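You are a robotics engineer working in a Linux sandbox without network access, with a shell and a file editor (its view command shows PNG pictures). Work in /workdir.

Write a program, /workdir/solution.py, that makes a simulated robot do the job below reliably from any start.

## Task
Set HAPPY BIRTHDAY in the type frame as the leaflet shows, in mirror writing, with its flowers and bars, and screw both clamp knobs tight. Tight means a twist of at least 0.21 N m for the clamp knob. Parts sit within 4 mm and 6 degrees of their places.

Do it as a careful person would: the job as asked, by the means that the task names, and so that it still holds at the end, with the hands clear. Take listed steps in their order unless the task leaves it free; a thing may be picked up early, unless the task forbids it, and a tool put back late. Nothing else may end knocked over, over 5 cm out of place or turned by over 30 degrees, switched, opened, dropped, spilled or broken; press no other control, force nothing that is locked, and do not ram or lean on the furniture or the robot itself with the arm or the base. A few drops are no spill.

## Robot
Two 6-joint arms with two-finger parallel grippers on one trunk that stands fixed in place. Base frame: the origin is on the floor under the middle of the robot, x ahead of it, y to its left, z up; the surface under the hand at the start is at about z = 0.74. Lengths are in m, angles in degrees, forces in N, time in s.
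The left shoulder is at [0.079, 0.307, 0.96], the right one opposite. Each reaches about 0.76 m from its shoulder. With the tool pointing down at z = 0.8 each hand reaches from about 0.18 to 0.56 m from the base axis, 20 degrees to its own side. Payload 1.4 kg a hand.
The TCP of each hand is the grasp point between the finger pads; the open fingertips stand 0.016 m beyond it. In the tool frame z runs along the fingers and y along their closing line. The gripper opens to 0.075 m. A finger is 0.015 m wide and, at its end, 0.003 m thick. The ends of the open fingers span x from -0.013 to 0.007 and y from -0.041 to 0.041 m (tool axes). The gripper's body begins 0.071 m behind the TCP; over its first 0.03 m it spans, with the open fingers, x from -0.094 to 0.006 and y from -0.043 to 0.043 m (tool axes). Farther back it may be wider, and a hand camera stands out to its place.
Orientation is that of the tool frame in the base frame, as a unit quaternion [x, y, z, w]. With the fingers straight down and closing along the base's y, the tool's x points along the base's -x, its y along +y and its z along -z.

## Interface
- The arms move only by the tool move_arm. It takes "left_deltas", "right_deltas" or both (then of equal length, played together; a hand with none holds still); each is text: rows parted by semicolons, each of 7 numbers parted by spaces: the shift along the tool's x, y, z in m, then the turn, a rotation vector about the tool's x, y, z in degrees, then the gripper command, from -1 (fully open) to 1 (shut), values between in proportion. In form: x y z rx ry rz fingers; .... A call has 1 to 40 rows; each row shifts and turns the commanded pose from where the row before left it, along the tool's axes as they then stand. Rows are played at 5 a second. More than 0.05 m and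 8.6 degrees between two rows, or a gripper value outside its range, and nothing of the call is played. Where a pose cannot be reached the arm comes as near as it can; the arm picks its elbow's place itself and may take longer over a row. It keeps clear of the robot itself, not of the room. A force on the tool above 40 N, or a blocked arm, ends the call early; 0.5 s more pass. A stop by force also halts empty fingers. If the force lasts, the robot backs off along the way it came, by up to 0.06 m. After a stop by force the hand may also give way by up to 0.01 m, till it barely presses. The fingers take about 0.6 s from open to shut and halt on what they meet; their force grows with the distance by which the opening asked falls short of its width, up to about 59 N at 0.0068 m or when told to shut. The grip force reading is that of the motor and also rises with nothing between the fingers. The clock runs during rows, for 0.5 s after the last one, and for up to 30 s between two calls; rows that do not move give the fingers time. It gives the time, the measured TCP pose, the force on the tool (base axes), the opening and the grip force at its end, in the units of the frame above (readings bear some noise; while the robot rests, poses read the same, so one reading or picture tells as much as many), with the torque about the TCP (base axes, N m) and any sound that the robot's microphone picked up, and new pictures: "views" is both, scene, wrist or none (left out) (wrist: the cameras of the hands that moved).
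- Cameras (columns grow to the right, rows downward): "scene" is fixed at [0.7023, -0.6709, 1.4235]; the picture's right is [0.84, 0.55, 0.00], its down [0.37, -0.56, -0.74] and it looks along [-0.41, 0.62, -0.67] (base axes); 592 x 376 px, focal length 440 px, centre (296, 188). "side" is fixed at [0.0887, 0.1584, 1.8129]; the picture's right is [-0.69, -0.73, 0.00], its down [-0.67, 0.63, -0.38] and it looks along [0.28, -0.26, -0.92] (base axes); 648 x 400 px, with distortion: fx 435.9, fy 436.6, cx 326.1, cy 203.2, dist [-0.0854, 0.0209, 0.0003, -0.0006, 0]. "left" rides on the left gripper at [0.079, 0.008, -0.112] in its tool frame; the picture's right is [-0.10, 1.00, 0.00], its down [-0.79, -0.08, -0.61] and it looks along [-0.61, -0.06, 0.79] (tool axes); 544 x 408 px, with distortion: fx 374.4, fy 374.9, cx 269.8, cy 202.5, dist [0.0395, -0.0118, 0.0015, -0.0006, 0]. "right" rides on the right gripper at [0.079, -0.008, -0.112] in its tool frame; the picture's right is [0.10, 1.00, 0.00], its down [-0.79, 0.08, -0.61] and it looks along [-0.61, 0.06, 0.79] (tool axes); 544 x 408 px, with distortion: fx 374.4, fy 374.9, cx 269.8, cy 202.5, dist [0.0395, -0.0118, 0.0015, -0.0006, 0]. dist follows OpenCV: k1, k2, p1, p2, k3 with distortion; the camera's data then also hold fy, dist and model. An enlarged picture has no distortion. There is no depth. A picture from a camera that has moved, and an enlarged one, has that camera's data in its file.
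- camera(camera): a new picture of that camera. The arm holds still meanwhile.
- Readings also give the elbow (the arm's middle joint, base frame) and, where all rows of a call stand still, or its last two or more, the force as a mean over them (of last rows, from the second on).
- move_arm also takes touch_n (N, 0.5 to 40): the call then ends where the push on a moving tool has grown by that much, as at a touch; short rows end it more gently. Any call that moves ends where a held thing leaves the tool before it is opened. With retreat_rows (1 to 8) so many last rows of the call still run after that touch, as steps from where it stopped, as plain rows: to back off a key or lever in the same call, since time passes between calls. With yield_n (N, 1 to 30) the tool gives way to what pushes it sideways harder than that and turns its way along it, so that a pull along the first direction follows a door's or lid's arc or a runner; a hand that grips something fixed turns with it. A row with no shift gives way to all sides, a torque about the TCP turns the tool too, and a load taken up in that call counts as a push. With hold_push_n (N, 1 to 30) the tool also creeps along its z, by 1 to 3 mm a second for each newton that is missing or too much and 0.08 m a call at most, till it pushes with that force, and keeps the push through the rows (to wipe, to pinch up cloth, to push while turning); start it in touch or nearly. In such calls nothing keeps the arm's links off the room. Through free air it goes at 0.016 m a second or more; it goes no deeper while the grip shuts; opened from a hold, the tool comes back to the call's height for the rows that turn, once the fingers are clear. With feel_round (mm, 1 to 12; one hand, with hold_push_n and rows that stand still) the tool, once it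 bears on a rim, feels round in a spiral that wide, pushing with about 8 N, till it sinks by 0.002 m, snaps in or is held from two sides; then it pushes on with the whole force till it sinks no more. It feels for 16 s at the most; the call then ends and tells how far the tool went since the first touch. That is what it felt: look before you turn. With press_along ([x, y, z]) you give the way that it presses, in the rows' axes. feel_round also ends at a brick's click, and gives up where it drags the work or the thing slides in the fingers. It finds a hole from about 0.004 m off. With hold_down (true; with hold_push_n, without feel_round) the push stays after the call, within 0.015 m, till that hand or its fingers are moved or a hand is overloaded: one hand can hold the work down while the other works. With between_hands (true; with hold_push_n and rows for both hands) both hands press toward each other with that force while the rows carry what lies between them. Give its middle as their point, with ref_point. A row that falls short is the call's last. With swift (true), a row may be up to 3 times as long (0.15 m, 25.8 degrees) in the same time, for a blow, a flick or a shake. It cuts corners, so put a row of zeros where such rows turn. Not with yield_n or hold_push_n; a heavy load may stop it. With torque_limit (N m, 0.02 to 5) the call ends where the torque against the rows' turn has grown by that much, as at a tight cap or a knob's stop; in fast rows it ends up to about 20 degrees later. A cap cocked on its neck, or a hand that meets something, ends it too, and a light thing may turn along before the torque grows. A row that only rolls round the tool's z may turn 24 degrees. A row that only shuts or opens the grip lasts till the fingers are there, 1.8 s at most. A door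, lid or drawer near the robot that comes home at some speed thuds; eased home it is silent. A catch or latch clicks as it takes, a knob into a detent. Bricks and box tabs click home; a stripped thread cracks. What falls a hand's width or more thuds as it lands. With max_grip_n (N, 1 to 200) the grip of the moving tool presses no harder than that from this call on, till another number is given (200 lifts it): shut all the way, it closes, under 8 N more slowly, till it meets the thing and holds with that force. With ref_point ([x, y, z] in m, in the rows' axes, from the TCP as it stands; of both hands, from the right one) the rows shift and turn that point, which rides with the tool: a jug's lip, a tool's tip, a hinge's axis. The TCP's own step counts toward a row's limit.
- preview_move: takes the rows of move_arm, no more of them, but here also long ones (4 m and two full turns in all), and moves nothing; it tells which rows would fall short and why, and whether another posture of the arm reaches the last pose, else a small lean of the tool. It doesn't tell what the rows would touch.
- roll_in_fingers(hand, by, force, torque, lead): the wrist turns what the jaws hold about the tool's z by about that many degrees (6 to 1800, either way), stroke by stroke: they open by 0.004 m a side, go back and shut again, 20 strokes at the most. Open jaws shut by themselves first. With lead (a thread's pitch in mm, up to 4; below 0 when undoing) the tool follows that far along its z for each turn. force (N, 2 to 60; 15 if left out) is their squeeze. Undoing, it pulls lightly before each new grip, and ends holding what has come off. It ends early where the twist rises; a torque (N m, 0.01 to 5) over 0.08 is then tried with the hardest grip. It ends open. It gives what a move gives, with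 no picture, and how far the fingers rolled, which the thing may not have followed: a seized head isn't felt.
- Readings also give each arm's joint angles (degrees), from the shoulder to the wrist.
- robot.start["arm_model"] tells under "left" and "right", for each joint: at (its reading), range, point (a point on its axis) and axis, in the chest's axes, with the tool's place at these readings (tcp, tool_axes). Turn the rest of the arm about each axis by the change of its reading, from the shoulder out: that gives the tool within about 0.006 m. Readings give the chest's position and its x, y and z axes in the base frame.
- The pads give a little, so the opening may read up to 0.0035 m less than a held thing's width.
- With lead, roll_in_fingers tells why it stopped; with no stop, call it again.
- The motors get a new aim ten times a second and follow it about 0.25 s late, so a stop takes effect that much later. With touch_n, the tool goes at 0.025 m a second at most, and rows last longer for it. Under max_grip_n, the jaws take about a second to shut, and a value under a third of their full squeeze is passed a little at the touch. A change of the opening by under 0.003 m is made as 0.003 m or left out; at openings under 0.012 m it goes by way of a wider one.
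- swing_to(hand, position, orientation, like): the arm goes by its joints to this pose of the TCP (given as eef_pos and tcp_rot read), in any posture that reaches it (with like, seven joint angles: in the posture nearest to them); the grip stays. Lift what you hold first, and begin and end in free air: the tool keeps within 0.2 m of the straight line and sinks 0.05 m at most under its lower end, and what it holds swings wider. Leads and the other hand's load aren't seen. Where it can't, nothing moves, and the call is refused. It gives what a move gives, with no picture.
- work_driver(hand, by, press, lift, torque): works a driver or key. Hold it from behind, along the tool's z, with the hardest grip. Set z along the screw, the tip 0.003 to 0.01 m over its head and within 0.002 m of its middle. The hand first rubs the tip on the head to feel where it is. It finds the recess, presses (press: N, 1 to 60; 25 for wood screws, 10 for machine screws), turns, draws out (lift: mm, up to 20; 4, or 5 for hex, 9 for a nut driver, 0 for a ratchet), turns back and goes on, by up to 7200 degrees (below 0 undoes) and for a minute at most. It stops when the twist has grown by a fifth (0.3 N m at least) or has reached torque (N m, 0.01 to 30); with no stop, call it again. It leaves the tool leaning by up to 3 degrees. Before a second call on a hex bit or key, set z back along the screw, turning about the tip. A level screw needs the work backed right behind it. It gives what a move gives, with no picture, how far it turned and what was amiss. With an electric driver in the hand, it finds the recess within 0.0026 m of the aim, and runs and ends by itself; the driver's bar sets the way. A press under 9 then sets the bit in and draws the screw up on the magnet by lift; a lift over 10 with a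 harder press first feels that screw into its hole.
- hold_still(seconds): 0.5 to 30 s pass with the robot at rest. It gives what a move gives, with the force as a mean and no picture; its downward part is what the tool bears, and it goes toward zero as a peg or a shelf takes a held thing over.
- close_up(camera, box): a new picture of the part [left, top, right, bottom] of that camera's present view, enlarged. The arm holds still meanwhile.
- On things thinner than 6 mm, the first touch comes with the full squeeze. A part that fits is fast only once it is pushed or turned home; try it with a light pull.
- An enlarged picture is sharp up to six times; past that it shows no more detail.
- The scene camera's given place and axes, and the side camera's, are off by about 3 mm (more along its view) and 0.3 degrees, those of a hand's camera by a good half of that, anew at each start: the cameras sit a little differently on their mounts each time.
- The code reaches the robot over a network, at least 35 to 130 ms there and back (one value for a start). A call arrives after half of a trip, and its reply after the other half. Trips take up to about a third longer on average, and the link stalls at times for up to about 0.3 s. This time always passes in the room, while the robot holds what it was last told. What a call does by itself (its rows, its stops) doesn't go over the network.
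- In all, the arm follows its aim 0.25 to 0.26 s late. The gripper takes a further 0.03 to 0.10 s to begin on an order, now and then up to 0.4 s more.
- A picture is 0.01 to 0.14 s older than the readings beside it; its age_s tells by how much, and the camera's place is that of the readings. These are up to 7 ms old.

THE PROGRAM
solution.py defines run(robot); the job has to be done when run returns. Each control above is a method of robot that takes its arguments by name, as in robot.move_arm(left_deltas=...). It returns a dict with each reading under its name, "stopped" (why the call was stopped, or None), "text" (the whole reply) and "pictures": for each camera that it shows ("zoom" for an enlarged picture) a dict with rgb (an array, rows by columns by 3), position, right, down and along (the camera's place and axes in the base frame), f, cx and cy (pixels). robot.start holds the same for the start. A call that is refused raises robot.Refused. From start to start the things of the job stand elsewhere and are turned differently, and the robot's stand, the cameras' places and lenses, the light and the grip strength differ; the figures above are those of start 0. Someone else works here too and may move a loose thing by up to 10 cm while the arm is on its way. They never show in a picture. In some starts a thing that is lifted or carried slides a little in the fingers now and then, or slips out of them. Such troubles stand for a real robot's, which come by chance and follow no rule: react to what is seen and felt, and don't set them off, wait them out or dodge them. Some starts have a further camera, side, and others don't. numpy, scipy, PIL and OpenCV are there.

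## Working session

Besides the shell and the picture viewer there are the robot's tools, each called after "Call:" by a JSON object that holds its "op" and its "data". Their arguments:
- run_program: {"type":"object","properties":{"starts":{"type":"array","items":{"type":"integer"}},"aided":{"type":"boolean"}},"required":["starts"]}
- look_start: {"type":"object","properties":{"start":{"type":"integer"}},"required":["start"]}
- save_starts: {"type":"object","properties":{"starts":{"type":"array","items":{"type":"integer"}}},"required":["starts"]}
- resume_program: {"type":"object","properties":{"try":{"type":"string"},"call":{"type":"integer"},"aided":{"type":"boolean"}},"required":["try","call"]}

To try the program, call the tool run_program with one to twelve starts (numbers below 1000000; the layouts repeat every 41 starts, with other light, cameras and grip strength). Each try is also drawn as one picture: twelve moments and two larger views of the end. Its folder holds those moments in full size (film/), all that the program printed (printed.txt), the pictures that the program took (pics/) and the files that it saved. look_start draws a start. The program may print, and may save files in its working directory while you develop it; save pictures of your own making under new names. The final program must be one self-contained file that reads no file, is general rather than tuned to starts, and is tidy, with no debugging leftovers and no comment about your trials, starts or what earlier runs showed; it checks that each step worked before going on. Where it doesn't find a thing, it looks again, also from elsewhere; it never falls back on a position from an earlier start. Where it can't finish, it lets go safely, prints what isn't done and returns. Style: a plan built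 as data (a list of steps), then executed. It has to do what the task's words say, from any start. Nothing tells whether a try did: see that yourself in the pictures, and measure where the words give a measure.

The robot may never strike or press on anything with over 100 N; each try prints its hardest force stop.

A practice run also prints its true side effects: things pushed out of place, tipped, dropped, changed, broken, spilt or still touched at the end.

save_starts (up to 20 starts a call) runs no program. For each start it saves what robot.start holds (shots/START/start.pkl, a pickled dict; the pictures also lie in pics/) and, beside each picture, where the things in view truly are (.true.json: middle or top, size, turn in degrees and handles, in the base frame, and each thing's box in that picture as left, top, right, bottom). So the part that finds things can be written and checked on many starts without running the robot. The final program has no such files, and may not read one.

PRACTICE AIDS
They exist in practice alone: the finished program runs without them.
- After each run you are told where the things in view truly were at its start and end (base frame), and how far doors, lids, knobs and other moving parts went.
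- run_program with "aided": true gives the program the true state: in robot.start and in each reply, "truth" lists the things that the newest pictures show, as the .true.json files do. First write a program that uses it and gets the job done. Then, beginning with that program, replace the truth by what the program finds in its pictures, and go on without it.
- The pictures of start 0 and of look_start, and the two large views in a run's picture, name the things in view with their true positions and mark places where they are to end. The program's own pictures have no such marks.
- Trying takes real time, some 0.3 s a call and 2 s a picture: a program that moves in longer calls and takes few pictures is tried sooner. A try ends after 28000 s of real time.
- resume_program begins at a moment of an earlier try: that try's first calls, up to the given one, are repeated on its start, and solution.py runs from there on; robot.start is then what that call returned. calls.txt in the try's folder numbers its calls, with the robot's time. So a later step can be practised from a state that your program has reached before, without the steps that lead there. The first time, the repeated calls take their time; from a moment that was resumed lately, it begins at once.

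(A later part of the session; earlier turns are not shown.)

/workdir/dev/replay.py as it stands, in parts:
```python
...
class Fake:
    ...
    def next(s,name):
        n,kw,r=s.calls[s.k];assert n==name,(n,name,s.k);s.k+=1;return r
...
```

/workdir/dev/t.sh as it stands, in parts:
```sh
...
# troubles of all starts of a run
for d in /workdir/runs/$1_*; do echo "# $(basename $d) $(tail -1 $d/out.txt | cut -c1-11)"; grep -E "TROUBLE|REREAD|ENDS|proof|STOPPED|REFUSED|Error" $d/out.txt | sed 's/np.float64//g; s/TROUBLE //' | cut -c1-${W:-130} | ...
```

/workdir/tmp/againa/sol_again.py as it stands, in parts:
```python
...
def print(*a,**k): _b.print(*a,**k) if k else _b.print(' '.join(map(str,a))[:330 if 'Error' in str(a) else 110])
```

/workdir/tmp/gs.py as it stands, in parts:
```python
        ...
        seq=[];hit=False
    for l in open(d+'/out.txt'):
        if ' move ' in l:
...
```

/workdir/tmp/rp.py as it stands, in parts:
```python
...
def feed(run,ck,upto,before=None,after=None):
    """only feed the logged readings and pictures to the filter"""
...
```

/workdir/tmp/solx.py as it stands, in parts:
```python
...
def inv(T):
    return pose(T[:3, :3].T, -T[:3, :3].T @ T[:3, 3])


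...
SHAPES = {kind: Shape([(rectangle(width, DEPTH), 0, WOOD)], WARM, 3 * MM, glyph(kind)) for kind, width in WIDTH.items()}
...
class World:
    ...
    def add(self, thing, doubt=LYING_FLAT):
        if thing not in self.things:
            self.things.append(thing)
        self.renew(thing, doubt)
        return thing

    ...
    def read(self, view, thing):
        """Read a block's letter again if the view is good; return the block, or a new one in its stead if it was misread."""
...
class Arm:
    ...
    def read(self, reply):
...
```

View /workdir/tmp/a.png

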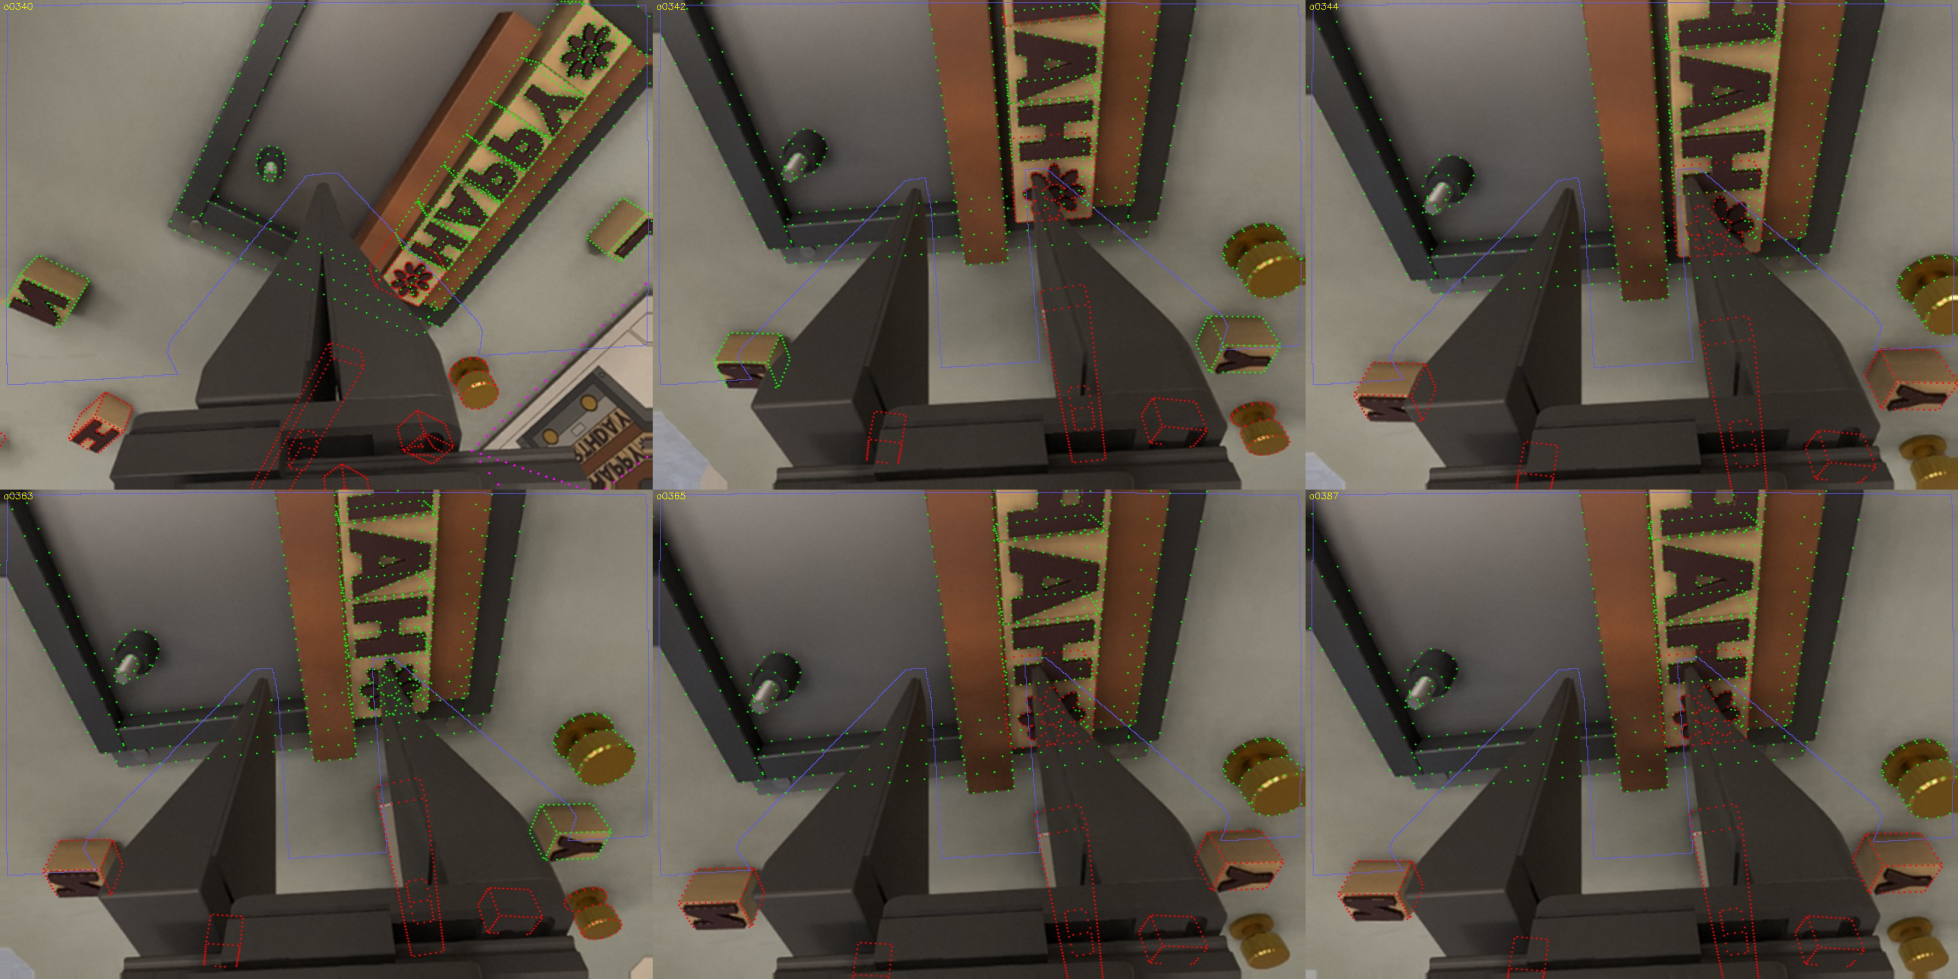

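```bash
cd /workdir; cat src/f_plan.py
```

```text
# ---------------------------------------------------------------- choosing a grip and a way in

TIP = np.array([0.001, 0, FINGERTIP])
FINGER_BODY = Solids.around(FINGER[:8], FINGER[4:])
RELAY_COST, SWITCH_COST, TURN_COST = 7, 1, 25


@dataclass
class Grip:
    """The tool's pose in a thing's own axes, and the thing's width between the fingers.

    A rough grip may turn the thing against the pads, and only serves to take it to a better place on the table.
    """
    T: np.ndarray
    width: float
    cost: float
    rough: bool = False


@dataclass
class Seat:
    """Where a thing goes, in the frame's axes: poses in free air, poses in touch, and how it lies when let go.

    It may hang that high when the fingers open by release each; they then shove it that far toward the far rail.
    """
    clear: list
    touch: list
    home: np.ndarray
    release: float
    axis: np.ndarray = None
    shove: float = 0.0
    stud: bool = False
    hang: float = 6.5 * MM


@dataclass
class Stroke:
    """The shut fingers of a hand, turned as T, go from start to end, aiming lower by press; that moves a thing by way."""
    cost: float
    hand: str = None
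    T: np.ndarray = None
    start: np.ndarray = None
    end: np.ndarray = None
    way: np.ndarray = None
    press: float = 0.0


@dataclass
class Move:
    """A thing at T is taken to a seat, or, with none, to wherever its grasp then allows."""
    cost: float
    thing: Thing
    T: np.ndarray
    hand: str
    grip: Grip
    seat: Seat
    opening: float = None


def distrust(tool, failed, width=20 * DEG):
    """A cost for turning the hand much as it was in these poses, in which it failed."""
    return sum(5 * np.exp(-(offset(tool, T)[3:] ** 2).sum() / width ** 2) for T in failed)


def gripping_faces(kind):
    """For each way to close on an upright thing: the turn, the width, places along it (mm) and the fingertips' height."""
    if kind == 'knob':
        return [(yaw * DEG, 2 * KNOB_RADIUS, [0], KNOB_HEAD + 2 * MM) for yaw in range(0, 180, 15)]
    if kind == 'clamp':
        return [(0, HANDLE[1], [0], CLAMP[2] + 6 * MM), (np.pi / 2, HANDLE[0], [0], CLAMP[2] + 5 * MM)]
    if kind == 'bar':
        return [(0, BAR[1], [0, -20, 20, -40, 40], 7 * MM)]
    return [(0, DEPTH, [0, -2, -4], WOOD - 9.5 * MM), (np.pi / 2, WIDTH[kind], [0], WOOD - 11 * MM)]


def exact_grips(kind):
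    slide = 20 if kind == 'bar' else 3
    return [Grip(downward([x * MM, 0, z], yaw + back, lean * DEG) @ shift(-TIP), width, ((lean - 12) / 25) ** 2 + (x / slide) ** 2 / 2)
            for yaw, width, places, z in gripping_faces(kind) for x, back, lean in itertools.product(places, (0, np.pi), range(-10, 45, 10))]


def pinch_lines(kind):
    """The ways across a thing that is not round, however it lies: the line, the width and its middle."""
    middle = SHAPES[kind].middle
    if kind == 'clamp':
        return ([(axis, HANDLE @ axis, (CLAMP[2] + HANDLE[2] / 2) * Z) for axis in (X, Y)]
                + [(axis, CLAMP @ axis, [x, 0, CLAMP[2] / 2]) for axis in (Y, Z) for x in (-0.025, 0.025)])
    if kind == 'bar':
        return [(axis, BAR @ axis, middle + x * X) for axis in (Y, Z) for x in (0, -0.035, 0.035)]
    return [(X, WIDTH[kind], middle), (Y, DEPTH, middle), (Z, RELIEF, middle)]


def squared(grasp, kind, width):
    """A rough grasp once the pads have turned the thing flat against them; the opening tells which faces they hold."""
    line = grasp[1, :3]
    level = unit(line * [1, 1, 0])
    options = [(level, width)] if kind == 'knob' else [(axis * np.copysign(1, axis @ line), across) for axis, across, _ in pinch_lines(kind)]
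    if kind in WIDTH:
        options.append((level, np.hypot(WIDTH[kind], DEPTH) - 2 * MM))
    axis, _ = min(options, key=lambda option: abs(option[1] - width - MM) / (8 * MM) - option[0] @ line)
    spin = np.cross(grasp[:3, :3] @ axis, Y)
    return turn(unit(spin + 1e-12) * np.arccos(min(1, axis @ line)), TIP) @ grasp


def rough_grips(kind):
    faces = [(*face, 0) for face in gripping_faces(kind)]
    skews, tilts = [0] if kind == 'knob' else [0, -8, 8, -16, 16], [0, -12, 12]
    if kind in WIDTH:
        faces = [(yaw, width, [0, 6 - (WIDTH[kind] + DEPTH - width) / 2 / MM], z, 0) for yaw, width, _, z, _ in faces]
        faces += [(s * np.arctan2(WIDTH[kind], DEPTH), np.hypot(WIDTH[kind], DEPTH), [0], WOOD - 9 * MM, 2) for s in (-1, 1)]
        faces += [(0, DEPTH, [0], WOOD - 4.5 * MM, 3)]
    elif kind != 'knob':
        width = (BAR if kind == 'bar' else CLAMP)[1]
        faces += [(0, width, [-66, -52, 52, 66] + [-32, 32] * (kind == 'clamp'), 8 * MM, 0)]
        skews, tilts = [0, -4, 4], [0, -10, 10, -20, 20, -28, 28]
    options = []
    for yaw, width, places, z, cost in faces:
        for x, back, skewed, tilt, lean in itertools.product(places, (0, 180), skews, tilts, [*range(-35, 45, 7), 46, 50]):
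            past = 6 * np.sin(lean * DEG) * (kind == 'knob')
            T = (flat(0, 0, yaw + back * DEG, z + max(0, abs(tilt) - 12) * 0.15 * MM) @ flat((x + past) * MM, 0, skewed * DEG, 0)
                 @ turn(tilt * DEG * X) @ downward(np.zeros(3), 0, lean * DEG))
            awry = (skewed / 12) ** 2 + (tilt / 9) ** 2 + abs(x) / 4 if kind in WIDTH else (skewed / 3) ** 2 + (tilt / 12) ** 2 + abs(x) / 30
            options.append(Grip(T @ shift(-TIP), width + 0.2 * MM * (abs(skewed) + abs(tilt)), cost + awry + (lean / 40) ** 2, True))
    return options


def any_grips(thing):
    """Grips for a thing that lies anyhow; the less deep the fingers reach, the dearer."""
    R, options = thing.T[:3, :3], []
    if thing.kind == 'knob':
        level = np.arctan2(R[2, 1], R[2, 0]) + np.pi / 2
        lines = [(rot((level + a * DEG) * Z)[:, 0], 2 * KNOB_RADIUS, (KNOB_HEAD + KNOB_TOP) / 2 * Z) for a in range(0, 180, 45)]
    else:
        lines = pinch_lines(thing.kind)
    for (axis, width, centre), sign, lean in itertools.product(lines, (1, -1), (-36, -28, -15, 0, 15, 30, 40, 46, 52)):
        if abs(R[2] @ axis) < 0.72:
            down = unit(axis * (R[2] @ axis) - R[2])
            T = pose(np.c_[np.cross(sign * axis, down), sign * axis, down], centre) @ turn(-lean * DEG * Y)
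            options += [Grip(T @ shift(depth * MM * Z - TIP), width, cost + (lean / 50) ** 2, True)
                        for depth, cost in ((4, 0), (1, 1), (-2.5, 4), (-4.5, 7), (-6, 11))]
    return options


GRIPS = {kind: exact_grips(kind) for kind in STOCK}


def block_seat(x, y, gap, height, shove):
    """A block goes in tipped back, so that the far finger clears the bar, and slides up to its right neighbour at this height."""
    home = flat(x - 1.5 * MM, y, -np.pi / 2, BED)
    tipped = turn(-20 * DEG * Y, home[:3, 3] - DEPTH / 2 * X) @ home
    clear, touch = [(0, gap, 24 * MM), (0, gap, height)], [(0, -3 * MM, height), (0, -2.5 * MM, -MM)]
    return Seat(*[[shift(p) @ tipped for p in points] for points in (clear, touch)], shift(1.5 * MM * X) @ home, 7 * MM, X, shove)


def bar_seat(x, gap, shove):
    """A bar goes in right end first, slides up to the side rail and is levelled."""
    home = flat(x - gap, 0, np.pi / 2, BED)
    corner = home[:3, 3] - [BAR[1] / 2, INSIDE[1] - 1 * MM, 0]
    clear, touch = [(0, 5, 24, 5), (0, 5, 3, 5)], [(0, -4, 2, 5), (0, -3.5, -1, 0)]
    return Seat(*[[shift(np.array(p[:3]) * MM) @ turn(p[3] * DEG * X, corner) @ turn(-15 * DEG * Y, corner) @ home for p in points]
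                  for points in (clear, touch)], shift(gap * bool(shove) * X) @ home, 3.5 * MM, X, shove)


def clamp_seat(x):
    """The clamp bar is slid up level to the type, above the studs' posts, then goes down like a spacing bar."""
    home = flat(x, 0, np.pi / 2, BED)
    corner = home[:3, 3] - [0, INSIDE[1] - 1 * MM, 0]
    back = (STUDS[0, 0] + 2.3 * MM - x + CLAMP[1] / 2) / 2 / MM
    clear = [(back, 5, 30, 0), (back, 5, 17, 0)]
    touch = [(3.5, 5, 16, 0), (2, 5, -0.5, 4.8), (1.5, -5, 0, 4.8), (1.5, -4.5, -2, 0)]
    return Seat(*[[shift(np.array(p[:3]) * MM) @ turn(p[3] * DEG * X, corner) @ home for p in points] for points in (clear, touch)],
                home, 3 * MM)


def knob_seat(stud, yaw=0.0):
    """A knob is brought over its stud and pressed lightly onto it."""
    top = flat(*stud, yaw, STUD_TOP)
    return Seat([shift(z * MM * Z) @ top for z in (10, 3)], [shift(-8 * MM * Z) @ top], shift(-3 * MM * Z) @ top, 6 * MM, stud=True)


def table_seat(home, held=None):
    """A place on the table; the thing may be let go tilted, as held, to drop back on its face."""
    held = home if held is None else held
    return Seat([shift(10 * MM * Z) @ held], [shift(-1.5 * MM * Z) @ held], home, 6 * MM)


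class Planner:
    def __init__(self, world):
        self.world, self.failed_grips, self.failed_spots = world, [], []

    def awkwardness(self, points):
        """How far these points lie outside the part of the table where the hands work well."""
        hemmed = np.maximum(0, 0.075 - self.world.easel.gap(points * [1, 1, 0] + (TABLE + 0.07) * Z))
        return np.maximum(0, remoteness(points) - 0.55) + np.maximum(0, 0.28 - points[:, 0]) + hemmed

    def crowding(self, tools, openings, thing):
        """A cost for the hand's nearness to anything but this thing at these poses."""
        world, gap = self.world, 1.0
        centre = tools[-1][:3, 3]
        room = world.solids([thing], centre, 0.2)
        corners = np.vstack([apply(t.T, t.shape.corners) for t in world.things if t is not thing])
        corners = corners[np.linalg.norm(corners - centre, axis=1) < 0.08]
        for T, opening in itertools.product(tools, openings):
            points = apply(T, hand_points(opening))
            body = points[:len(HAND_POINTS)]
            local = apply(inv(T), corners)
            local[:, 1] = abs(local[:, 1]) - opening / 2
            gap = min(gap, room.gap(points).min(), points[:, 2].min() - TABLE, body[:, 2].min() - TABLE - 0.008,
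                      room.gap(body).min() - 0.005, FINGER_BODY.gap(local).min(initial=1))
        return np.inf if gap < -2 * MM else (max(0, 3.5 * MM - gap) / (1.5 * MM)) ** 2

    def taking(self, T, grip, thing):
        """The cost of the hand's way down to a thing at T, and how wide it opens for that."""
        tools = [raised(T @ grip.T, z) for z in (0.02, 0.01, 0)]
        options, shut = [], self.crowding(tools[2:], [grip.width], thing)
        for spare, cost in ((0.018, 0), (0.011, 2), (0.007, 6)):
            if not options or min(options)[0] > cost:
                options.append((max(shut, self.crowding(tools, [grip.width + spare], thing)) + cost, grip.width + spare))
        return min(options)

    def putting(self, seat, grip, thing):
        frame = self.world.frame.T
        last = seat.touch[-1]
        rest = pose(last[:3, :3], last[:3, 3] + (seat.home[:3, 3] - last[:3, 3]) * [0, 1, 0] + MM * Z)
        return max(self.crowding([frame @ T @ grip.T for T in seat.clear], [grip.width], thing),
                   self.crowding([frame @ rest @ grip.T], [grip.width, grip.width + 2 * seat.release], thing))

    def reach(self, hand, poses, options):
        """Strain of the arm for each of the thing's poses (first axes) and grips (last axis), there and above."""
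        tools = poses[..., None, :, :] @ np.array([grip.T for grip in options])
        return np.maximum(self.world.strain(hand, tools), self.world.strain(hand, raised(tools, 0.03)))

    def swivel(self, hand, stud, tool):
        """The longest clockwise turn, from one heading to another, of a knob on this stud with the tool so placed on it."""
        yaws = np.arange(360, -360, -4) * DEG
        poses = self.world.frame.T @ np.array([flat(*stud, yaw, POST_TOP + 8 * MM) for yaw in yaws])
        costs = self.reach(hand, poses, [Grip(tool, 0, 0)])[:, 0]
        run = max((list(run) for free, run in itertools.groupby(range(len(yaws)), lambda k: costs[k] < 4) if free), key=len, default=[0])
        return yaws[run[0]], yaws[run[-1]]

    def final_grips(self, hand, thing, seat):
        """The cost of each grip for bringing the thing into its seat with this hand."""
        options, frame = GRIPS[thing.kind], self.world.frame.T
        if seat.stud:
            leans = {round(grip.T[2, 0], 3): grip.T for grip in options}
            sweeps = {lean: -np.diff(self.swivel(hand, seat.home[:2, 3], T))[0] for lean, T in leans.items()}
            return np.array([20 / sweep + 4 * abs(grip.T[2, 0]) if (sweep := sweeps[round(grip.T[2, 0], 3)]) > 1 else np.inf for grip in options])
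        costs = 2 * self.reach(hand, frame @ np.array(seat.clear + seat.touch), options).max(0)
        for k, grip in enumerate(options):
            if seat.axis is not None and abs((seat.home @ grip.T)[:3, 1] @ seat.axis) < 0.9:
                costs[k] = np.inf
            if np.isfinite(costs[k]):
                costs[k] += grip.cost + self.putting(seat, grip, thing) + distrust(grip.T, self.failed_grips, 12 * DEG)
        return costs

    def seat_cost(self, kind, seat):
        return min(self.final_grips(hand, Thing(kind, None), seat).min() for hand in SIDE)

    def free_spots(self, thing):
        """Poses on the table, among the other things, with room around them."""
        world = self.world
        area = ConvexHull([t.T[:2, 3] for t in world.things] + world.found_at).equations
        spots = grid(np.arange(0.2, 0.7, 0.025), np.arange(-0.5, 0.55, 0.025), [TABLE])
        spots = spots[(spots[:, :2] @ area[:, :2].T + area[:, 2]).max(1) < -0.005]
        for spot in self.failed_spots[-4:]:
            spots = spots[np.linalg.norm(spots - spot, axis=1) > 0.07]
        room = world.solids([thing])
        gaps = room.gap(spots + 4 * MM * Z)
        poses = np.array([flat(x, y, yaw) for (x, y, _), yaw in
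                          itertools.product(spots[gaps >= min(0.036, np.percentile(gaps, 90))], np.arange(0, 360, 30) * DEG)])
        if thing.shape.radius > 0.05:
            gaps = np.array([room.gap(apply(T, np.linspace([-0.085, 0, 0.004], [0.085, 0, 0.004], 9))).min() for T in poses])
            poses = poses[gaps >= min(0.024, np.percentile(gaps, 98))]
        return poses

    def relays(self, thing, T, hand, options, spots, onward):
        """Moves of a thing at T to one of these spots, from each of which it costs onward to go on."""
        costs = self.reach(hand, T, options) + [grip.cost for grip in options]
        moves = []
        for k in np.flatnonzero(np.isfinite(costs)):
            totals = costs[k] + onward + self.reach(hand, spots, [options[k]])[:, 0] + 4 * np.linalg.norm(spots[:, :3, 3] - T[:3, 3], axis=1)
            moves += [Move(RELAY_COST + totals[i], thing, T, hand, options[k], table_seat(self.world.in_frame(spots[i])))
                      for i in np.argsort(totals)[:12:4] if np.isfinite(totals[i])]
        return moves

    def plan(self, things, seat, busy):
        """The best next move for one of these things: into the seat, or to a place on the table that suits it better."""
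        kind = things[0].kind
        final = {hand: self.final_grips(hand, things[0], seat) + SWITCH_COST * (hand != busy) for hand in SIDE}
        options, moves = GRIPS[kind], []
        starts = [(thing, thing.T @ turn(yaw * Z)) for thing in things for yaw in (0, np.pi)[:1 + (kind in TWO_WAYS)]]
        for (thing, T), hand in itertools.product(starts, SIDE):
            costs = self.reach(hand, T, options) + final[hand]
            moves += [Move(cost, thing, T, hand, grip, seat) for cost, grip in zip(costs, options) if np.isfinite(cost)]
        best, least = self.cheapest(moves, seat), min(costs.min() for costs in final.values())
        if best is None or best.cost > RELAY_COST + least:
            spots = self.free_spots(things[0])
            onward = np.min([(self.reach(hand, spots, options) + final[hand]).min(1) for hand in SIDE], 0)
            moves = [move for (thing, T), hand in itertools.product(starts, SIDE) for move in self.relays(thing, T, hand, options, spots, onward)]
            best = self.cheapest(moves, seat, best)
        if best is None or best.cost > 3 * RELAY_COST + least:
            best = self.cheapest([move for thing in things for move in self.rough_moves(thing, 2.5 * RELAY_COST + least)], seat, best)
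        return best

    def rough_moves(self, thing, onward=0.0):
        options, moves = rough_grips(thing.kind), []
        for hand in SIDE:
            costs = self.reach(hand, thing.T, options) + [grip.cost for grip in options]
            moves += [Move(costs[k] + onward, thing, thing.T, hand, options[k], None) for k in np.argsort(costs)[:200] if np.isfinite(costs[k])]
        return moves

    def turning(self, kind, R, spots):
        """For a thing on its side at each of these spots, the least strain of a grip that can stand it up."""
        T = lying(kind, R)
        options = [grip for grip in any_grips(Thing(kind, T)) if grip.T[2, 2] < -0.45 and grip.cost < 1]
        return np.min([self.reach(hand, spots @ T, options) for hand in SIDE], (0, 2), initial=TURN_COST)

    def resting_places(self, thing, here):
        """For each way in which a thing can lie: the turn, the free spots and their costs; the nearer to upright, the cheaper."""
        kind, spots = thing.kind, self.free_spots(thing)
        bother = 4 * np.linalg.norm(spots[:, :3, 3] - here, axis=1) + 200 * self.awkwardness(spots[:, :3, 3])
        return [(R, spots, bother + TURN_COST * rank + (self.turning(kind, R, spots) if rank == 1 and kind != 'bar' else 0))
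                for rank, R in attitudes(kind)]

    def set_downs(self, kind, hand, grip, places):
        """Seats at these resting places for a thing in this grip, with their costs."""
        seats = []
        for R, spots, bother in places:
            tilts = [a * R @ grip.T[:3, 1] for a in (0, -12, 12, -22, 22)] + [a * X for a in (-38, 38) if kind == 'bar' and abs(R[2, 2]) > 0.5]
            for tilt in tilts:
                held = lying(kind, rot(tilt * DEG) @ R)
                tool = held @ grip.T
                if tool[2, 2] < -0.55 and apply(tool, HAND_POINTS)[:, 2].min() > 0.01:
                    costs = self.reach(hand, spots @ held, [grip])[:, 0] + bother + min(6, tilt @ tilt / 11 ** 2)
                    seats += [(costs[i], table_seat(self.world.in_frame(spots[i]) @ lying(kind, R), self.world.in_frame(spots[i]) @ held))
                              for i in np.argsort(costs)[:20:4] if np.isfinite(costs[i])]
        return seats

    def righting(self, thing):
        """The best move to bring a fallen thing to the table, upright or nearer to it."""
        moves, places, options = [], self.resting_places(thing, thing.middle), any_grips(thing)
        options = [grip for grip in options if np.isfinite(self.taking(thing.T, grip, thing)[0])]
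        for hand in SIDE if options else ():
            moves += [Move(cost + grip.cost + more, thing, thing.T, hand, grip, seat)
                      for cost, grip in zip(self.reach(hand, thing.T, options), options) if np.isfinite(cost)
                      for more, seat in self.set_downs(thing.kind, hand, grip, places)]
        return self.cheapest(moves, None)

    def cheapest(self, moves, seat, best=None):
        """The best of these moves once the room for the hand is reckoned in."""
        for move in sorted(moves, key=lambda move: move.cost):
            if best is not None and move.cost > best.cost:
                break
            extra, move.opening = self.taking(move.T, move.grip, move.thing)
            extra += distrust(move.T @ move.grip.T, move.thing.failures[1:])
            relay = move.seat is not None and move.seat is not seat and np.isfinite(extra)
            move.cost += extra + (self.putting(move.seat, move.grip, move.thing) if relay else 0)
            if move.cost < (best.cost if best else np.inf):
                best = move
        return best

    def takeable(self, thing):
        """The least cost of gripping a thing where it lies."""
        options = GRIPS[thing.kind]
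        moves = [Move(cost, thing, thing.T, hand, grip, None) for hand in SIDE
                 for cost, grip in zip(self.reach(hand, thing.T, options), options) if np.isfinite(cost)]
        return getattr(self.cheapest(moves, None), 'cost', np.inf)

    def best_stroke(self, strokes, touched):
        """The best of these strokes once the room for the hand is reckoned in."""
        best, at_start = Stroke(np.inf), {}
        for stroke in sorted(strokes, key=lambda stroke: stroke.cost):
            key = stroke.T.tobytes()
            if stroke.cost < best.cost and key not in at_start:
                at_start[key] = self.crowding([shift(stroke.start + z * Z) @ stroke.T for z in (0.015, 0)], [0], touched)
            stroke.cost += at_start.get(key, 0)
            if touched and stroke.cost < best.cost:
                stroke.cost += distrust(stroke.T, touched.failures[1:])
                stroke.cost += self.crowding([shift(share * stroke.end - 2 * MM * Z) @ stroke.T for share in (0.5, 1)], [0], touched)
            best = min(best, stroke, key=lambda stroke: stroke.cost)
        return best

    def stroke_strain(self, hand, turns, *places):
        """The arm's greatest strain with each of these turns at these places."""
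        tools = np.array([turns] * len(places))
        for stack, place in zip(tools, places):
            stack[:, :3, 3] += place
        return self.world.strain(hand, tools).max(0)

    def pushing(self, start, end):
        way = unit(end - start)
        turns = np.array([turn(-tilt * np.cross(Z, way)) @ downward(np.zeros(3), np.arctan2(way[1], way[0]) + yaw, lean) @ shift(-TIP)
                          for tilt, yaw, lean in grid([10, 20, 30, 40], [-90, 0, 90, 180], range(-10, 45, 10)) * DEG])
        return self.best_stroke([Stroke(cost + 3 * (1 + T[2, 2]), hand, T, start, end) for hand in SIDE
                                 for cost, T in zip(self.stroke_strain(hand, turns, start, end, start + 0.025 * Z), turns)], None)

    def free_ways(self, thing):
        """For each direction in which a thing can slide to a handier place: the way, and a cost that falls with the gain."""
        room, paper, ways = self.world.solids([thing]), KDTree(self.world.paper), []
        rim = apply(thing.T, thing.shape.edges[:, :3]) * [1, 1, 0] + (TABLE + 3 * MM) * Z
        least = min(4 * MM, room.gap(rim).min() - MM)
        for yaw in np.arange(0, 360, 10) * DEG:
            steps = np.arange(1, 7)[:, None] * 7 * MM * rot(yaw * Z)[:, 0]
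            free = np.array(list(itertools.takewhile(lambda way: room.gap(rim + way).min() > least, steps))).reshape(-1, 3)
            gains = self.awkwardness(thing.middle[None]) - self.awkwardness(thing.middle + free)
            shoves = np.cumsum([paper.query(rim + way)[0].min() < 7 * MM for way in free])
            costs = [200 * max(0, 0.02 - room.gap(rim + way).min()) + 4 * shove - 400 * gain for way, shove, gain in zip(free, shoves, gains)]
            ways += [(way, cost) for way, cost, gain in zip(free, costs, gains) if cost == min(costs) and gain > 8 * MM]
        return ways

    def hooks(self, thing, yaw):
        """Poses of the shut hand, reaching along this heading, in which its fingertips lie just over a thing's far rim."""
        ahead, fingers = rot(yaw * Z)[:, 0], hand_points(0)[len(HAND_POINTS):]
        column = thing.middle + np.arange(40)[:, None] * MM * Z
        line = column[thing.solids.gap(column) < 0][-2] + np.arange(90)[:, None] * MM * ahead
        rim, heights, poses = line[thing.solids.gap(line) < 0][-1], np.arange(-10, 16)[:, None, None] * MM * Z, []
        for lean, roll in grid([30, 40, 46, 50, 54, 57, 60, 63, 66], [0, -45, 45, -75, 75, -90, 90]) * DEG:
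            T = downward(rim, yaw, lean) @ turn(roll * Z) @ shift(-TIP)
            T = shift((4 * MM - ((apply(T, fingers[fingers[:, 2] > FINGERTIP - MM]) - rim) @ ahead).min()) * ahead) @ T
            points = apply(T, fingers[fingers[:, 2] > -0.03]) + heights
            free = (thing.solids.gap(points.reshape(-1, 3)).reshape(len(heights), -1).min(1) > 0) & (points[..., 2].min(1) > TABLE + 5 * MM)
            poses += [shift(height) @ T for height in heights[free][:1, 0]]
        return np.array([T for T in poses if apply(T, HAND_POINTS)[:, 2].min() > TABLE + 8 * MM]).reshape(-1, 4, 4)

    def drawing(self, thing):
        """The best stroke to draw a thing to a handier place by leaning on its far rim, without tipping it."""
        strokes, ways, extents = [], self.free_ways(thing), np.ptp(thing.shape.corners, axis=0)
        tall, press = abs(thing.T[2, :3]) @ extents, (12 + 8 * WEIGHT.get(thing.kind, 0)) * MM
        for hand, aside in itertools.product(SIDE, np.arange(-40, 41, 10) * DEG):
            out = thing.middle - shoulder(hand)
            yaw = np.arctan2(out[1], out[0]) + aside
            turns = self.hooks(thing, yaw) if np.hypot(*out[:2]) < 0.77 else ()
            for way, gain in ways if len(turns) else ():
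                askew = np.arccos(np.clip(-unit(way) @ rot(yaw * Z)[:, 0], -1, 1)) / (25 * DEG)
                tipping = 1.5 * (tall * abs(unit(way) @ thing.T[:3, :3]) / extents).max() ** 6
                start, end = 2 * MM * Z, way + 5 * MM * unit(way)
                costs = self.stroke_strain(hand, turns, start, end, 0.03 * Z) + gain + askew ** 2 + tipping
                strokes += [Stroke(cost, hand, T, start, end, way, press) for cost, T in zip(costs, turns) if np.isfinite(cost) and askew < 2.5]
        return self.best_stroke(strokes, thing)
```

```bash
cd /workdir; grep -l . runs/04[0-9]*/out.txt | wc -l; grep -H "ENDS" runs/03[5-9]*/out.txt runs/04*/out.txt | sed 's/np.float64//g; s/runs\///; s/\/out.txt//' | awk '{$1=$1};1' | sed -E 's/(\.[0-9]{2})[0-9]+ /\1 /g' | cut -c1-150; echo; grep -H "does not lie flat" runs/03[0-9]*/out.txt runs/04*/out.txt | sed 's/runs\///; s/\/out.txt//' | cut -c1-130; sed -n 1,75p src/b_shapes.py
```

```text
39
040_start45: 0 0 ENDS bar [ 0.04 -0. -0.001] 0.59 0.95 1.0 0.0 39 42
040_start53: 0 0 ENDS bar [ 0.01 0.00 -0.001] 0.88 0.89 0.75 0.25 44 57
044_start28: 0 0 ENDS clamp [-0.00 -0. 0. ] 0.44 0.57 0.76 0.25 22 27
044_start29: 0 0 ENDS bar [-0.03 -0.00 -0.001] 0.53 1.0 1.0 0.0 53 70
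044_start29: 0 0 ENDS bar [-0.01 -0.00 -0. ] 0.55 0.91 0.87 0.0 30 42
047_start57: 0 0 ENDS bar [ 0.01 -0. -0.001] 0.94 0.96 1.0 0.25 68 64
047_start60: 0 0 ENDS clamp [-0.01 -0.00 0.001] 0.65 0.81 1.0 0.25 17 22
047_start70: 0 0 ENDS bar [-0.01 0. -0.002] 0.8 0.85 0.87 0.25 56 67
047_start70: 0 0 ENDS bar [-0.03 0.00 -0.001] 0.66 0.94 1.0 0.0 83 102
047_start70: 0 0 ENDS bar [-0.04 -0.00 -0.011] 0.41 0.91 0.75 0.33 28 83
047_start70: 0 0 ENDS bar [-0.00 -0.00 -0.012] 0.70 0.91 1.0 0.33 66 83
047_start70: 0 0 ENDS bar [ 0.02 -0. -0. ] 0.71 0.96 1.0 0.0 10 28
047_start71: 0 0 ENDS clamp [-0.00 0.00 0.001] 0.61 0.71 0.90 0.27 87 98

030_start11: 523   850 TROUBLE set Y of BIRTHDAY the Y does not lie flat in the frame
046_start29: 582   962 TROUBLE set Y of BIRTHDAY the Y does not lie flat in the frame 
047_start57: 329   573 TROUBLE lay spacing bar 2 the bar does not lie flat in the frame 
# ---------------------------------------------------------------- shapes

WARM, INK, ANY, NONE = range(4)
DEPTH, WOOD, RELIEF = 29.9 * MM, 20.4 * MM, 22.7 * MM
WIDTH = dict(zip('*HAPYBIRTDSEN', np.array([27, 22, 24, 19, 23, 20, 12, 21.4, 18, 21, 19.5, 18.5, 23.4]) * MM))
GLYPHS = {
    'H': '-9.7,-12.5 -3.5,-12.5 -3.5,-3.2 3.5,-3.2 3.5,-12.5 9.7,-12.5 9.7,12.5 3.5,12.5 3.5,3.3 -3.5,3.3 -3.5,12.5 -9.7,12.5',
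    'A': '-10.8,-12.5 -4.4,-12.5 -3.5,-9.1 3.5,-9.1 4.4,-12.5 10.8,-12.5 3.7,12.5 -3.7,12.5|0,5.5 2.2,-3.3 -2.2,-3.3',
    'P': '-8.2,4 -7.5,-.5 -5.6,-3.2 -2.6,-4.4 2.1,-4.4 2.1,-12.5 8.2,-12.5 8.2,12.5 -2.6,12.5 -5.6,11.3 -7.5,8.6'
         '|2.1,6.6 2.1,1.4 -1,1.4 -2.1,4 -1,6.6',
    'Y': '-3,-12.5 3,-12.5 3,-2.6 10.1,12.5 3.6,12.5 0,4.4 -3.6,12.5 -10.1,12.5 -3,-2.6',
    'B': '-5.5,.6 -8,-2 -8.7,-5.5 -7.7,-9.9 -4.2,-12.5 8.7,-12.5 8.7,12.5 -3.6,12.5 -7.4,10 -8.3,6 -7.6,2.7'
         '|2.7,7 2.7,2.8 -1.4,2.8 -2.2,4.9 -1.4,7|2.7,-2.5 2.7,-6.6 -1.9,-6.6 -2.8,-4.5 -1.9,-2.5',
    'I': '-3.1,-12.5 3.1,-12.5 3.1,12.5 -3.1,12.5',
    'R': '-9.2,-12.5 -2.5,-12.5 .6,-3.6 3.1,-3.6 3.1,-12.5 9.2,-12.5 9.2,12.5 -3.2,12.5 -6.5,11 -8.5,7.6 -8.8,3.5 -7.6,-.1 -5.5,-2.7'
         '|3.1,6.4 3.1,2.3 -1.6,2.3 -2.7,4.3 -1.6,6.4',
    'T': '-2.6,-12.5 2.6,-12.5 2.6,6 7.7,6 7.7,12.5 -7.7,12.5 -7.7,6 -2.6,6',
    'D': '-9.2,0 -8.6,-5 -6.8,-9.1 -3.7,-11.6 1,-12.5 9.2,-12.5 9.2,12.5 1,12.5 -3.7,11.6 -6.8,9.1 -8.6,5'
         '|3,6.5 3,-6.5 0,-6.4 -2.1,-4.7 -2.8,0 -2.1,4.7 0,6.4',
    'S': '0,12.5 -4,11.8 -7,9.5 -8.3,3.9 -3,3.9 -2,6.4 1,6.7 2.2,5 1,3.9 -5,1.6 -7.4,-1 -8.1,-5 -6.9,-9.5 -4,-11.8 0,-12.5 '
         '3.8,-11.8 6.8,-9.3 7.9,-4.4 2.6,-4.4 1.4,-6.9 -1.6,-6.9 -2.3,-5.1 -.8,-4 5,-2.1 7.7,.6 8.3,4.5 6.9,9.6 4,11.9',
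    'E': '8,-12.5 8,12.5 -7.7,12.5 -7.7,6.4 2.2,6.4 2.2,3.1 -6.2,3.1 -6.2,-2.8 2.2,-2.8 2.2,-6.4 -8,-6.4 -8,-12.5',
    'N': '-10.3,-12.5 -4.4,-12.5 4.2,.5 4.2,-12.5 10.3,-12.5 10.3,12.5 4.4,12.5 -4.2,-.5 -4.2,12.5 -10.3,12.5',
}
TWO_WAYS = {'*', 'H', 'I', 'S', 'N', 'bar', 'clamp'}
LONG = ('bar', 'clamp')
BAR = np.array([162, 18, 15]) * MM
CLAMP, HANDLE = np.array([162, 23.5, 14.8]) * MM, np.array([23.7, 11.7, 14]) * MM
KNOB_RADIUS, KNOB_HEAD, KNOB_TOP, FLANGE_RADIUS, FLANGE_TOP = np.array([12.5, 12, 22.7, 13.9, 1.5]) * MM
INSIDE = np.array([74.4, 81.9]) * MM
BED, RAIL, RAIL_TOP, POST_TOP, STUD_TOP = np.array([5.7, 12.4, 15.2, 18.9, 31]) * MM
STUDS = np.array([[-55.2, -50], [-55.2, 50]]) * MM
LEAFLET, LEAFLET_LEAN = np.array([0.42, 0.297]), 30 * DEG


def rectangle(length, width, centre=(0, 0)):
    return np.array([[-1, -1], [1, -1], [1, 1], [-1, 1]]) * [length / 2, width / 2] + centre


def circle(radius, centre=(0, 0), n=16):
    t = np.arange(n) * 2 * np.pi / n
    return np.c_[np.cos(t), np.sin(t)] * radius / np.cos(np.pi / n) + centre


def glyph(kind):
    """Outlines of a block's raised mirror letter, each with the ink on its left."""
    if kind == '*':
        petal = (circle(0.95, n=10) * [3.9, 2.25] + [7.7, 0]) * MM
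        return [petal @ rot(k * np.pi / 4 * Z)[:2, :2] for k in range(8)]
    loops = [np.array([p.split(',') for p in text.split()], np.float32) for text in GLYPHS[kind].split('|')]
    return [p[::1 if (cv2.contourArea(p, True) > 0) == (k == 0) else -1].astype(float) * MM for k, p in enumerate(loops)]


def prism(outline, low, high):
    return np.array([[*p, z] for z in (low, high) for p in outline])


def prism_edges(outline, low, high, look, step):
    """Rows of: point, stride, the normals of both faces, and how it looks as an outline and as a crease."""
    rows, crease = [], NONE if look == INK else ANY
    ahead = np.roll(outline, -1, 0) - outline
    outward = unit(np.c_[ahead[:, 1], -ahead[:, 0], 0 * ahead[:, 0]])
    for i, (a, side, normal) in enumerate(zip(outline, ahead, outward)):
        lines = [([*a, z], [*side, 0], up, crease) for z, up in ((low, -Z), (high, Z))]
        if look != INK:
            lines.append(([*a, low], (high - low) * Z, outward[i - 1], crease if len(outline) == 4 else NONE))
        for start, span, other, inner in lines:
            n = max(1, round(np.linalg.norm(span) / step))
            stride = np.array(span) / n
            rows += [[*(start + stride * (k + 0.5)), *stride, *other, *normal, look, inner] for k in range(n)]
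    return np.array(rows)


class Solids:
    """Convex bodies, each as the planes of its faces."""
```

```bash
cd /workdir; cat tmp/rp.py; cat tmp/sub.py; cat tmp/st.py; cat dev/t.sh; cat dev/rec.py
```

```text
import sys,os,pickle,glob
sys.path.insert(0,'/workdir/tmp');sys.path.insert(0,'/workdir/dev')
from st import *
import solx,again
def rp(run,ck,upto,patch=None,pics=False):
    """replay from checkpoint ck to call upto with the present sources"""
    d='/workdir/runs/'+run;fake=again.Fake(d,upto)
    def skip(r):
        for name in r.get('pictures',{}): fake.files.remove(next(f for f in fake.files if f.endswith('_'+name+'.png')))
    for _ in range(ck):
        n,k,r=pickle.load(fake.f);skip(r)
    fake.k=ck
    os.makedirs('/workdir/tmp/again',exist_ok=True);os.chdir('/workdir/tmp/again')
    rec=solx._Rec(fake);job,k=solx._load(rec,d+'/s%04d.pkl'%ck)
    if not pics: solx.Typesetter.look=solx._look
    if patch: patch(job)
    try:
        for step in PLAN[k:]:
            if solx._carry(job,step): break
    except again.End as e: print('replay:',e)
    os.chdir('/workdir');return job
def feed(run,ck,upto,before=None,after=None):
    """only feed the logged readings and pictures to the filter"""
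    d='/workdir/runs/'+run;fake=again.Fake(d,upto)
    for _ in range(ck):
        n,k,r=pickle.load(fake.f)
        for name in r.get('pictures',{}): fake.files.remove(next(f for f in fake.files if f.endswith('_'+name+'.png')))
    os.makedirs('/workdir/tmp/again',exist_ok=True);os.chdir('/workdir/tmp/again')
    job,k=solx._load(R(),d+'/s%04d.pkl'%ck)
    solx.Arm.picture=lambda s:View(s.robot.camera(s.hand)["pictures"][s.hand],s.hand)
    if before: before(job)
    for n in range(ck+1,upto+1):
        name,kw,r=pickle.load(fake.f);r=fake.fat(r) if 'refused' not in r else r;job.robot.n=n
        if name=='camera' and kw['camera'] in SIDE:
            job.robot.camera=lambda camera:r;print('call',n);seen=job.look(job.arms[kw['camera']])
            if after: after(job,n,job.arms[kw['camera']],seen)
        elif name!='camera' and 'refused' not in r:
            job.arms[next((k[:-7] for k in kw if k.endswith('_deltas')),kw.get('hand'))].read(r)
    os.chdir('/workdir');return job
def sub(f,a,b,n=1):
    f='/workdir/src/'+f.removesuffix('.py')+'.py';s=open(f).read();assert s.count(a)>=1,(f,a);assert n==0 or s.count(a)==1,('many',f,a);open(f,'w').write(s.replace(a,b))
def between(f,a,b,new):
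    f='/workdir/src/'+f.removesuffix('.py')+'.py';s=open(f).read();i=s.index(a);j=s.index(b,i) if b else len(s);open(f,'w').write(s[:i]+new+s[j:])
import sys,os,time,pickle,shutil
sys.path.insert(0,'/workdir/tmp')
src=''.join(open(f).read() for f in sorted(__import__('glob').glob('/workdir/src/*.py'))+['/workdir/dev/rec.py','/workdir/dev/ckpt.py'])
open('/workdir/tmp/solx.py','w').write(src)
from solx import *
import solx
class R:
    class Refused(Exception): pass
def state(p):
    job,k=solx._load(R(),p);return job
#!/bin/sh
# troubles of all starts of a run
for d in /workdir/runs/$1_*; do echo "# $(basename $d) $(tail -1 $d/out.txt | cut -c1-11)"; grep -E "TROUBLE|REREAD|ENDS|proof|STOPPED|REFUSED|Error" $d/out.txt | sed 's/np.float64//g; s/TROUBLE //' | cut -c1-${W:-130} | head -${N:-12}; done

import pickle as _pickle, time as _time, traceback as _tb, os as _os
np.set_printoptions(precision=3,suppress=True,linewidth=200)
def _thin(r):
    return {**r,'pictures':{k:{**p,'rgb':None} for k,p in r.get('pictures',{}).items()}}
class _Rec:
    def __init__(s,robot):
        s._r=robot;s.start=robot.start;s.Refused=robot.Refused;s.n=0;s.clock=0
        s._f=None if type(robot).__name__=='Fake' else open('log.pkl','wb')
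        if s._f: _pickle.dump(_thin(robot.start),s._f)
    def __getattr__(s,name):
        fn=getattr(s._r,name)
        def call(**kw):
            try: r=fn(**kw)
            except s.Refused as e:
                if s._f: _pickle.dump((name,kw,{'refused':str(e)}),s._f)
                s.n+=1;_log(s,'REFUSED',name,str(e)[:200]);raise
            if s._f: _pickle.dump((name,kw,_thin(r)),s._f);s._f.flush()
            s.n+=1;s.clock=r.get('clock',s.clock)
            if r.get('stopped'): _log(s,'STOPPED',name,r['stopped'])
            return r
        return call
_out=None
EASEL_CORNERS=np.array([[x, y, z] for y in (-LEAFLET[0] / 2, LEAFLET[0] / 2) for x, z in ((-0.003, 0), (0.15, 0), (0.15, 0.265))])
_at=Solids.at
def _at2(s,T):
    if s is EASEL: World.easel_T=T
    return _at(s,T)
Solids.at=_at2
def _log(robot,*a):
    global _out
    if _out is None: _out=open('out.txt','w')
    print('%4d %5.0f'%(getattr(robot,'n',0),getattr(robot,'clock',0)),*a,file=_out,flush=True)
Typesetter.log=lambda self,*a:_log(self.robot,*a)
def _overlay(view,items,k=2):
    im=cv2.resize(view.rgb,None,fx=k,fy=k,interpolation=cv2.INTER_CUBIC)
    edge=cv2.morphologyEx(cv2.resize(view.free,None,fx=k,fy=k),cv2.MORPH_GRADIENT,np.ones((2,2)))>0
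    im[edge]=(90,90,255)
    free,view.free=view.free,np.ones_like(view.free)
    for shape,T,col in items:
        e=seen_edges(view,shape,T,Solids([]))
        if len(e[0]):
            for p in view.pixels(apply(T,e[0])): cv2.circle(im,tuple(int(x) for x in ((p+.5)*k-.5)*16),16,col,-1,cv2.LINE_AA,4)
    view.free=free
    return im
_look=Typesetter.look
def _look2(self,arm,*a,**k):
    seen=_look(self,arm,*a,**k);view=arm.view
    items=[(t.shape,t.T,(0,255,0) if t in seen else (255,0,0)) for t in self.world.things if view.detail(t.middle)>.4 and abs(view.pixels(t.middle[None])[0]-view.centre).max()<(700 if t.shape.radius>.05 else 330)]
    if arm.held: items.append((arm.held.shape,arm.tool@arm.grasp,(0,255,255)))
    im=_overlay(view,items)
    if self.world.easel.bodies and hasattr(self.world,'easel_T'):
        for p in view.pixels(apply(self.world.easel_T,outline_points(EASEL_CORNERS,.01))): cv2.circle(im,tuple(int(x) for x in np.clip(p*2,-9,9999)),2,(255,0,255),-1)
    cv2.imwrite('o%04d.jpg'%self.robot.n,im[...,::-1],[cv2.IMWRITE_JPEG_QUALITY,85])
    return seen
Typesetter.look=_look2
```

```bash
cd /workdir; cat > tmp/en1.py <<'E'
from rp import *
import re,io,contextlib
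ev=[]
for run in ['040_start45','040_start53','044_start28','044_start29','047_start57','047_start60','047_start70','047_start71']:
    L=open(f'/workdir/runs/{run}/out.txt').read().splitlines()
    cks=sorted(int(f[-8:-4]) for f in glob.glob(f'/workdir/runs/{run}/s*.pkl'))
    jobs=set()
    for i,l in enumerate(L):
        if ' ENDS' in l and 'HELD' not in l:
            nxt=next(int(m.split()[0]) for m in L[i+1:] if m.split()[0].isdigit() and int(m.split()[0]))
            prv=next(int(m.split()[0]) for m in L[:i][::-1] if m.split()[0].isdigit() and int(m.split()[0]))
            jobs.add((max(c for c in cks if c<=prv),nxt))
    best={}
    for c,n in jobs: best[c]=max(best.get(c,0),n)
    for c,n in best.items():
        orig=solx.seek_ends;cur={}
        def spy(view,shape,fit,doubt,others,far):
            r=orig(view,shape,fit,doubt,others,far)
            if fit is not None and fit.amiss>0.6 and fit.share>=0.4:
                ev.append(dict(run=run,n=cur['job'].robot.n,view=pickle.loads(pickle.dumps(view)),kind='bar' if shape is SHAPES['bar'] else 'clamp',fit=fit,doubt=doubt,others=others,far=far,r=r))
            return r
        solx.seek_ends=spy
        try:
            with contextlib.redirect_stdout(io.StringIO()): feed(run,c,n,before=lambda job:cur.update(job=job))
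        except Exception as e: print(run,c,'ERR',e)
        solx.seek_ends=orig
pickle.dump(ev,open('/workdir/tmp/ends.pkl','wb'))
for i,e in enumerate(ev): print(i,e['run'],e['n'],e['kind'],round(e['fit'].share,2),e['r'] and ((inv(e['fit'].T)@e['r'].T)[:3,3].round(3),round(e['r'].share,2),round(e['r'].amiss,2)))
E
cd tmp && time python3 en1.py 2>&1 | tail -50
```

```text
0 040_start45 102 bar 0.5 None
1 040_start45 114 bar 0.53 (array([-0.017, -0.002,  0.002]), np.float64(0.71), np.float64(0.33))
2 040_start45 114 bar 0.44 None
3 040_start45 114 bar 0.53 (array([-0.017, -0.002,  0.002]), np.float64(0.71), np.float64(0.33))
4 040_start45 114 bar 0.53 (array([-0.017, -0.002,  0.002]), np.float64(0.71), np.float64(0.33))
5 040_start45 121 bar 0.44 None
6 040_start45 123 bar 0.45 None
7 040_start45 123 bar 0.45 None
8 040_start45 123 bar 0.59 None
9 040_start45 125 bar 0.48 None
10 040_start45 125 bar 0.48 None
11 040_start45 125 bar 0.48 None
12 040_start45 130 bar 0.5 None
13 040_start45 130 bar 0.5 None
14 040_start45 130 bar 0.48 None
15 040_start53 46 bar 0.44 None
16 040_start53 60 bar 0.64 None
17 040_start53 66 bar 0.88 (array([ 0.018,  0.   , -0.   ]), np.float64(0.89), np.float64(0.25))
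18 044_start29 51 bar 0.5 (array([-0.037, -0.   , -0.   ]), np.float64(0.58), np.float64(0.25))
19 044_start29 69 bar 0.48 (array([ 0.009, -0.   , -0.003]), np.float64(0.98), np.float64(0.0))
20 044_start29 71 bar 0.46 None
21 044_start29 133 bar 0.5 (array([-0.011, -0.   , -0.   ]), np.float64(0.89), np.float64(0.0))
22 047_start57 302 bar 0.94 (array([ 0.013,  0.   , -0.   ]), np.float64(0.97), np.float64(0.25))
23 047_start60 32 clamp 0.65 (array([-0.017, -0.   ,  0.   ]), np.float64(0.81), np.float64(0.25))
24 047_start70 389 bar 0.71 (array([ 0.022, -0.   , -0.   ]), np.float64(0.97), np.float64(0.0))
25 047_start70 160 bar 0.42 (array([ 0.029, -0.   ,  0.   ]), np.float64(0.49), np.float64(0.33))
26 047_start70 186 bar 0.43 (array([ 0.043, -0.   ,  0.   ]), np.float64(0.46), np.float64(0.33))
27 047_start70 186 bar 0.43 (array([ 0.043, -0.   ,  0.   ]), np.float64(0.46), np.float64(0.33))
28 047_start70 186 bar 0.42 (array([ 0.04,  0.  , -0.  ]), np.float64(0.49), np.float64(0.17))
29 047_start71 22 clamp 0.46 None
30 047_start71 22 clamp 0.46 None
31 047_start71 22 clamp 0.46 None
32 047_start71 24 clamp 0.58 (array([-0.008,  0.001,  0.002]), np.float64(0.71), np.float64(0.23))
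real	0m31.220s
user	0m50.266s
sys	0m0.956s
```

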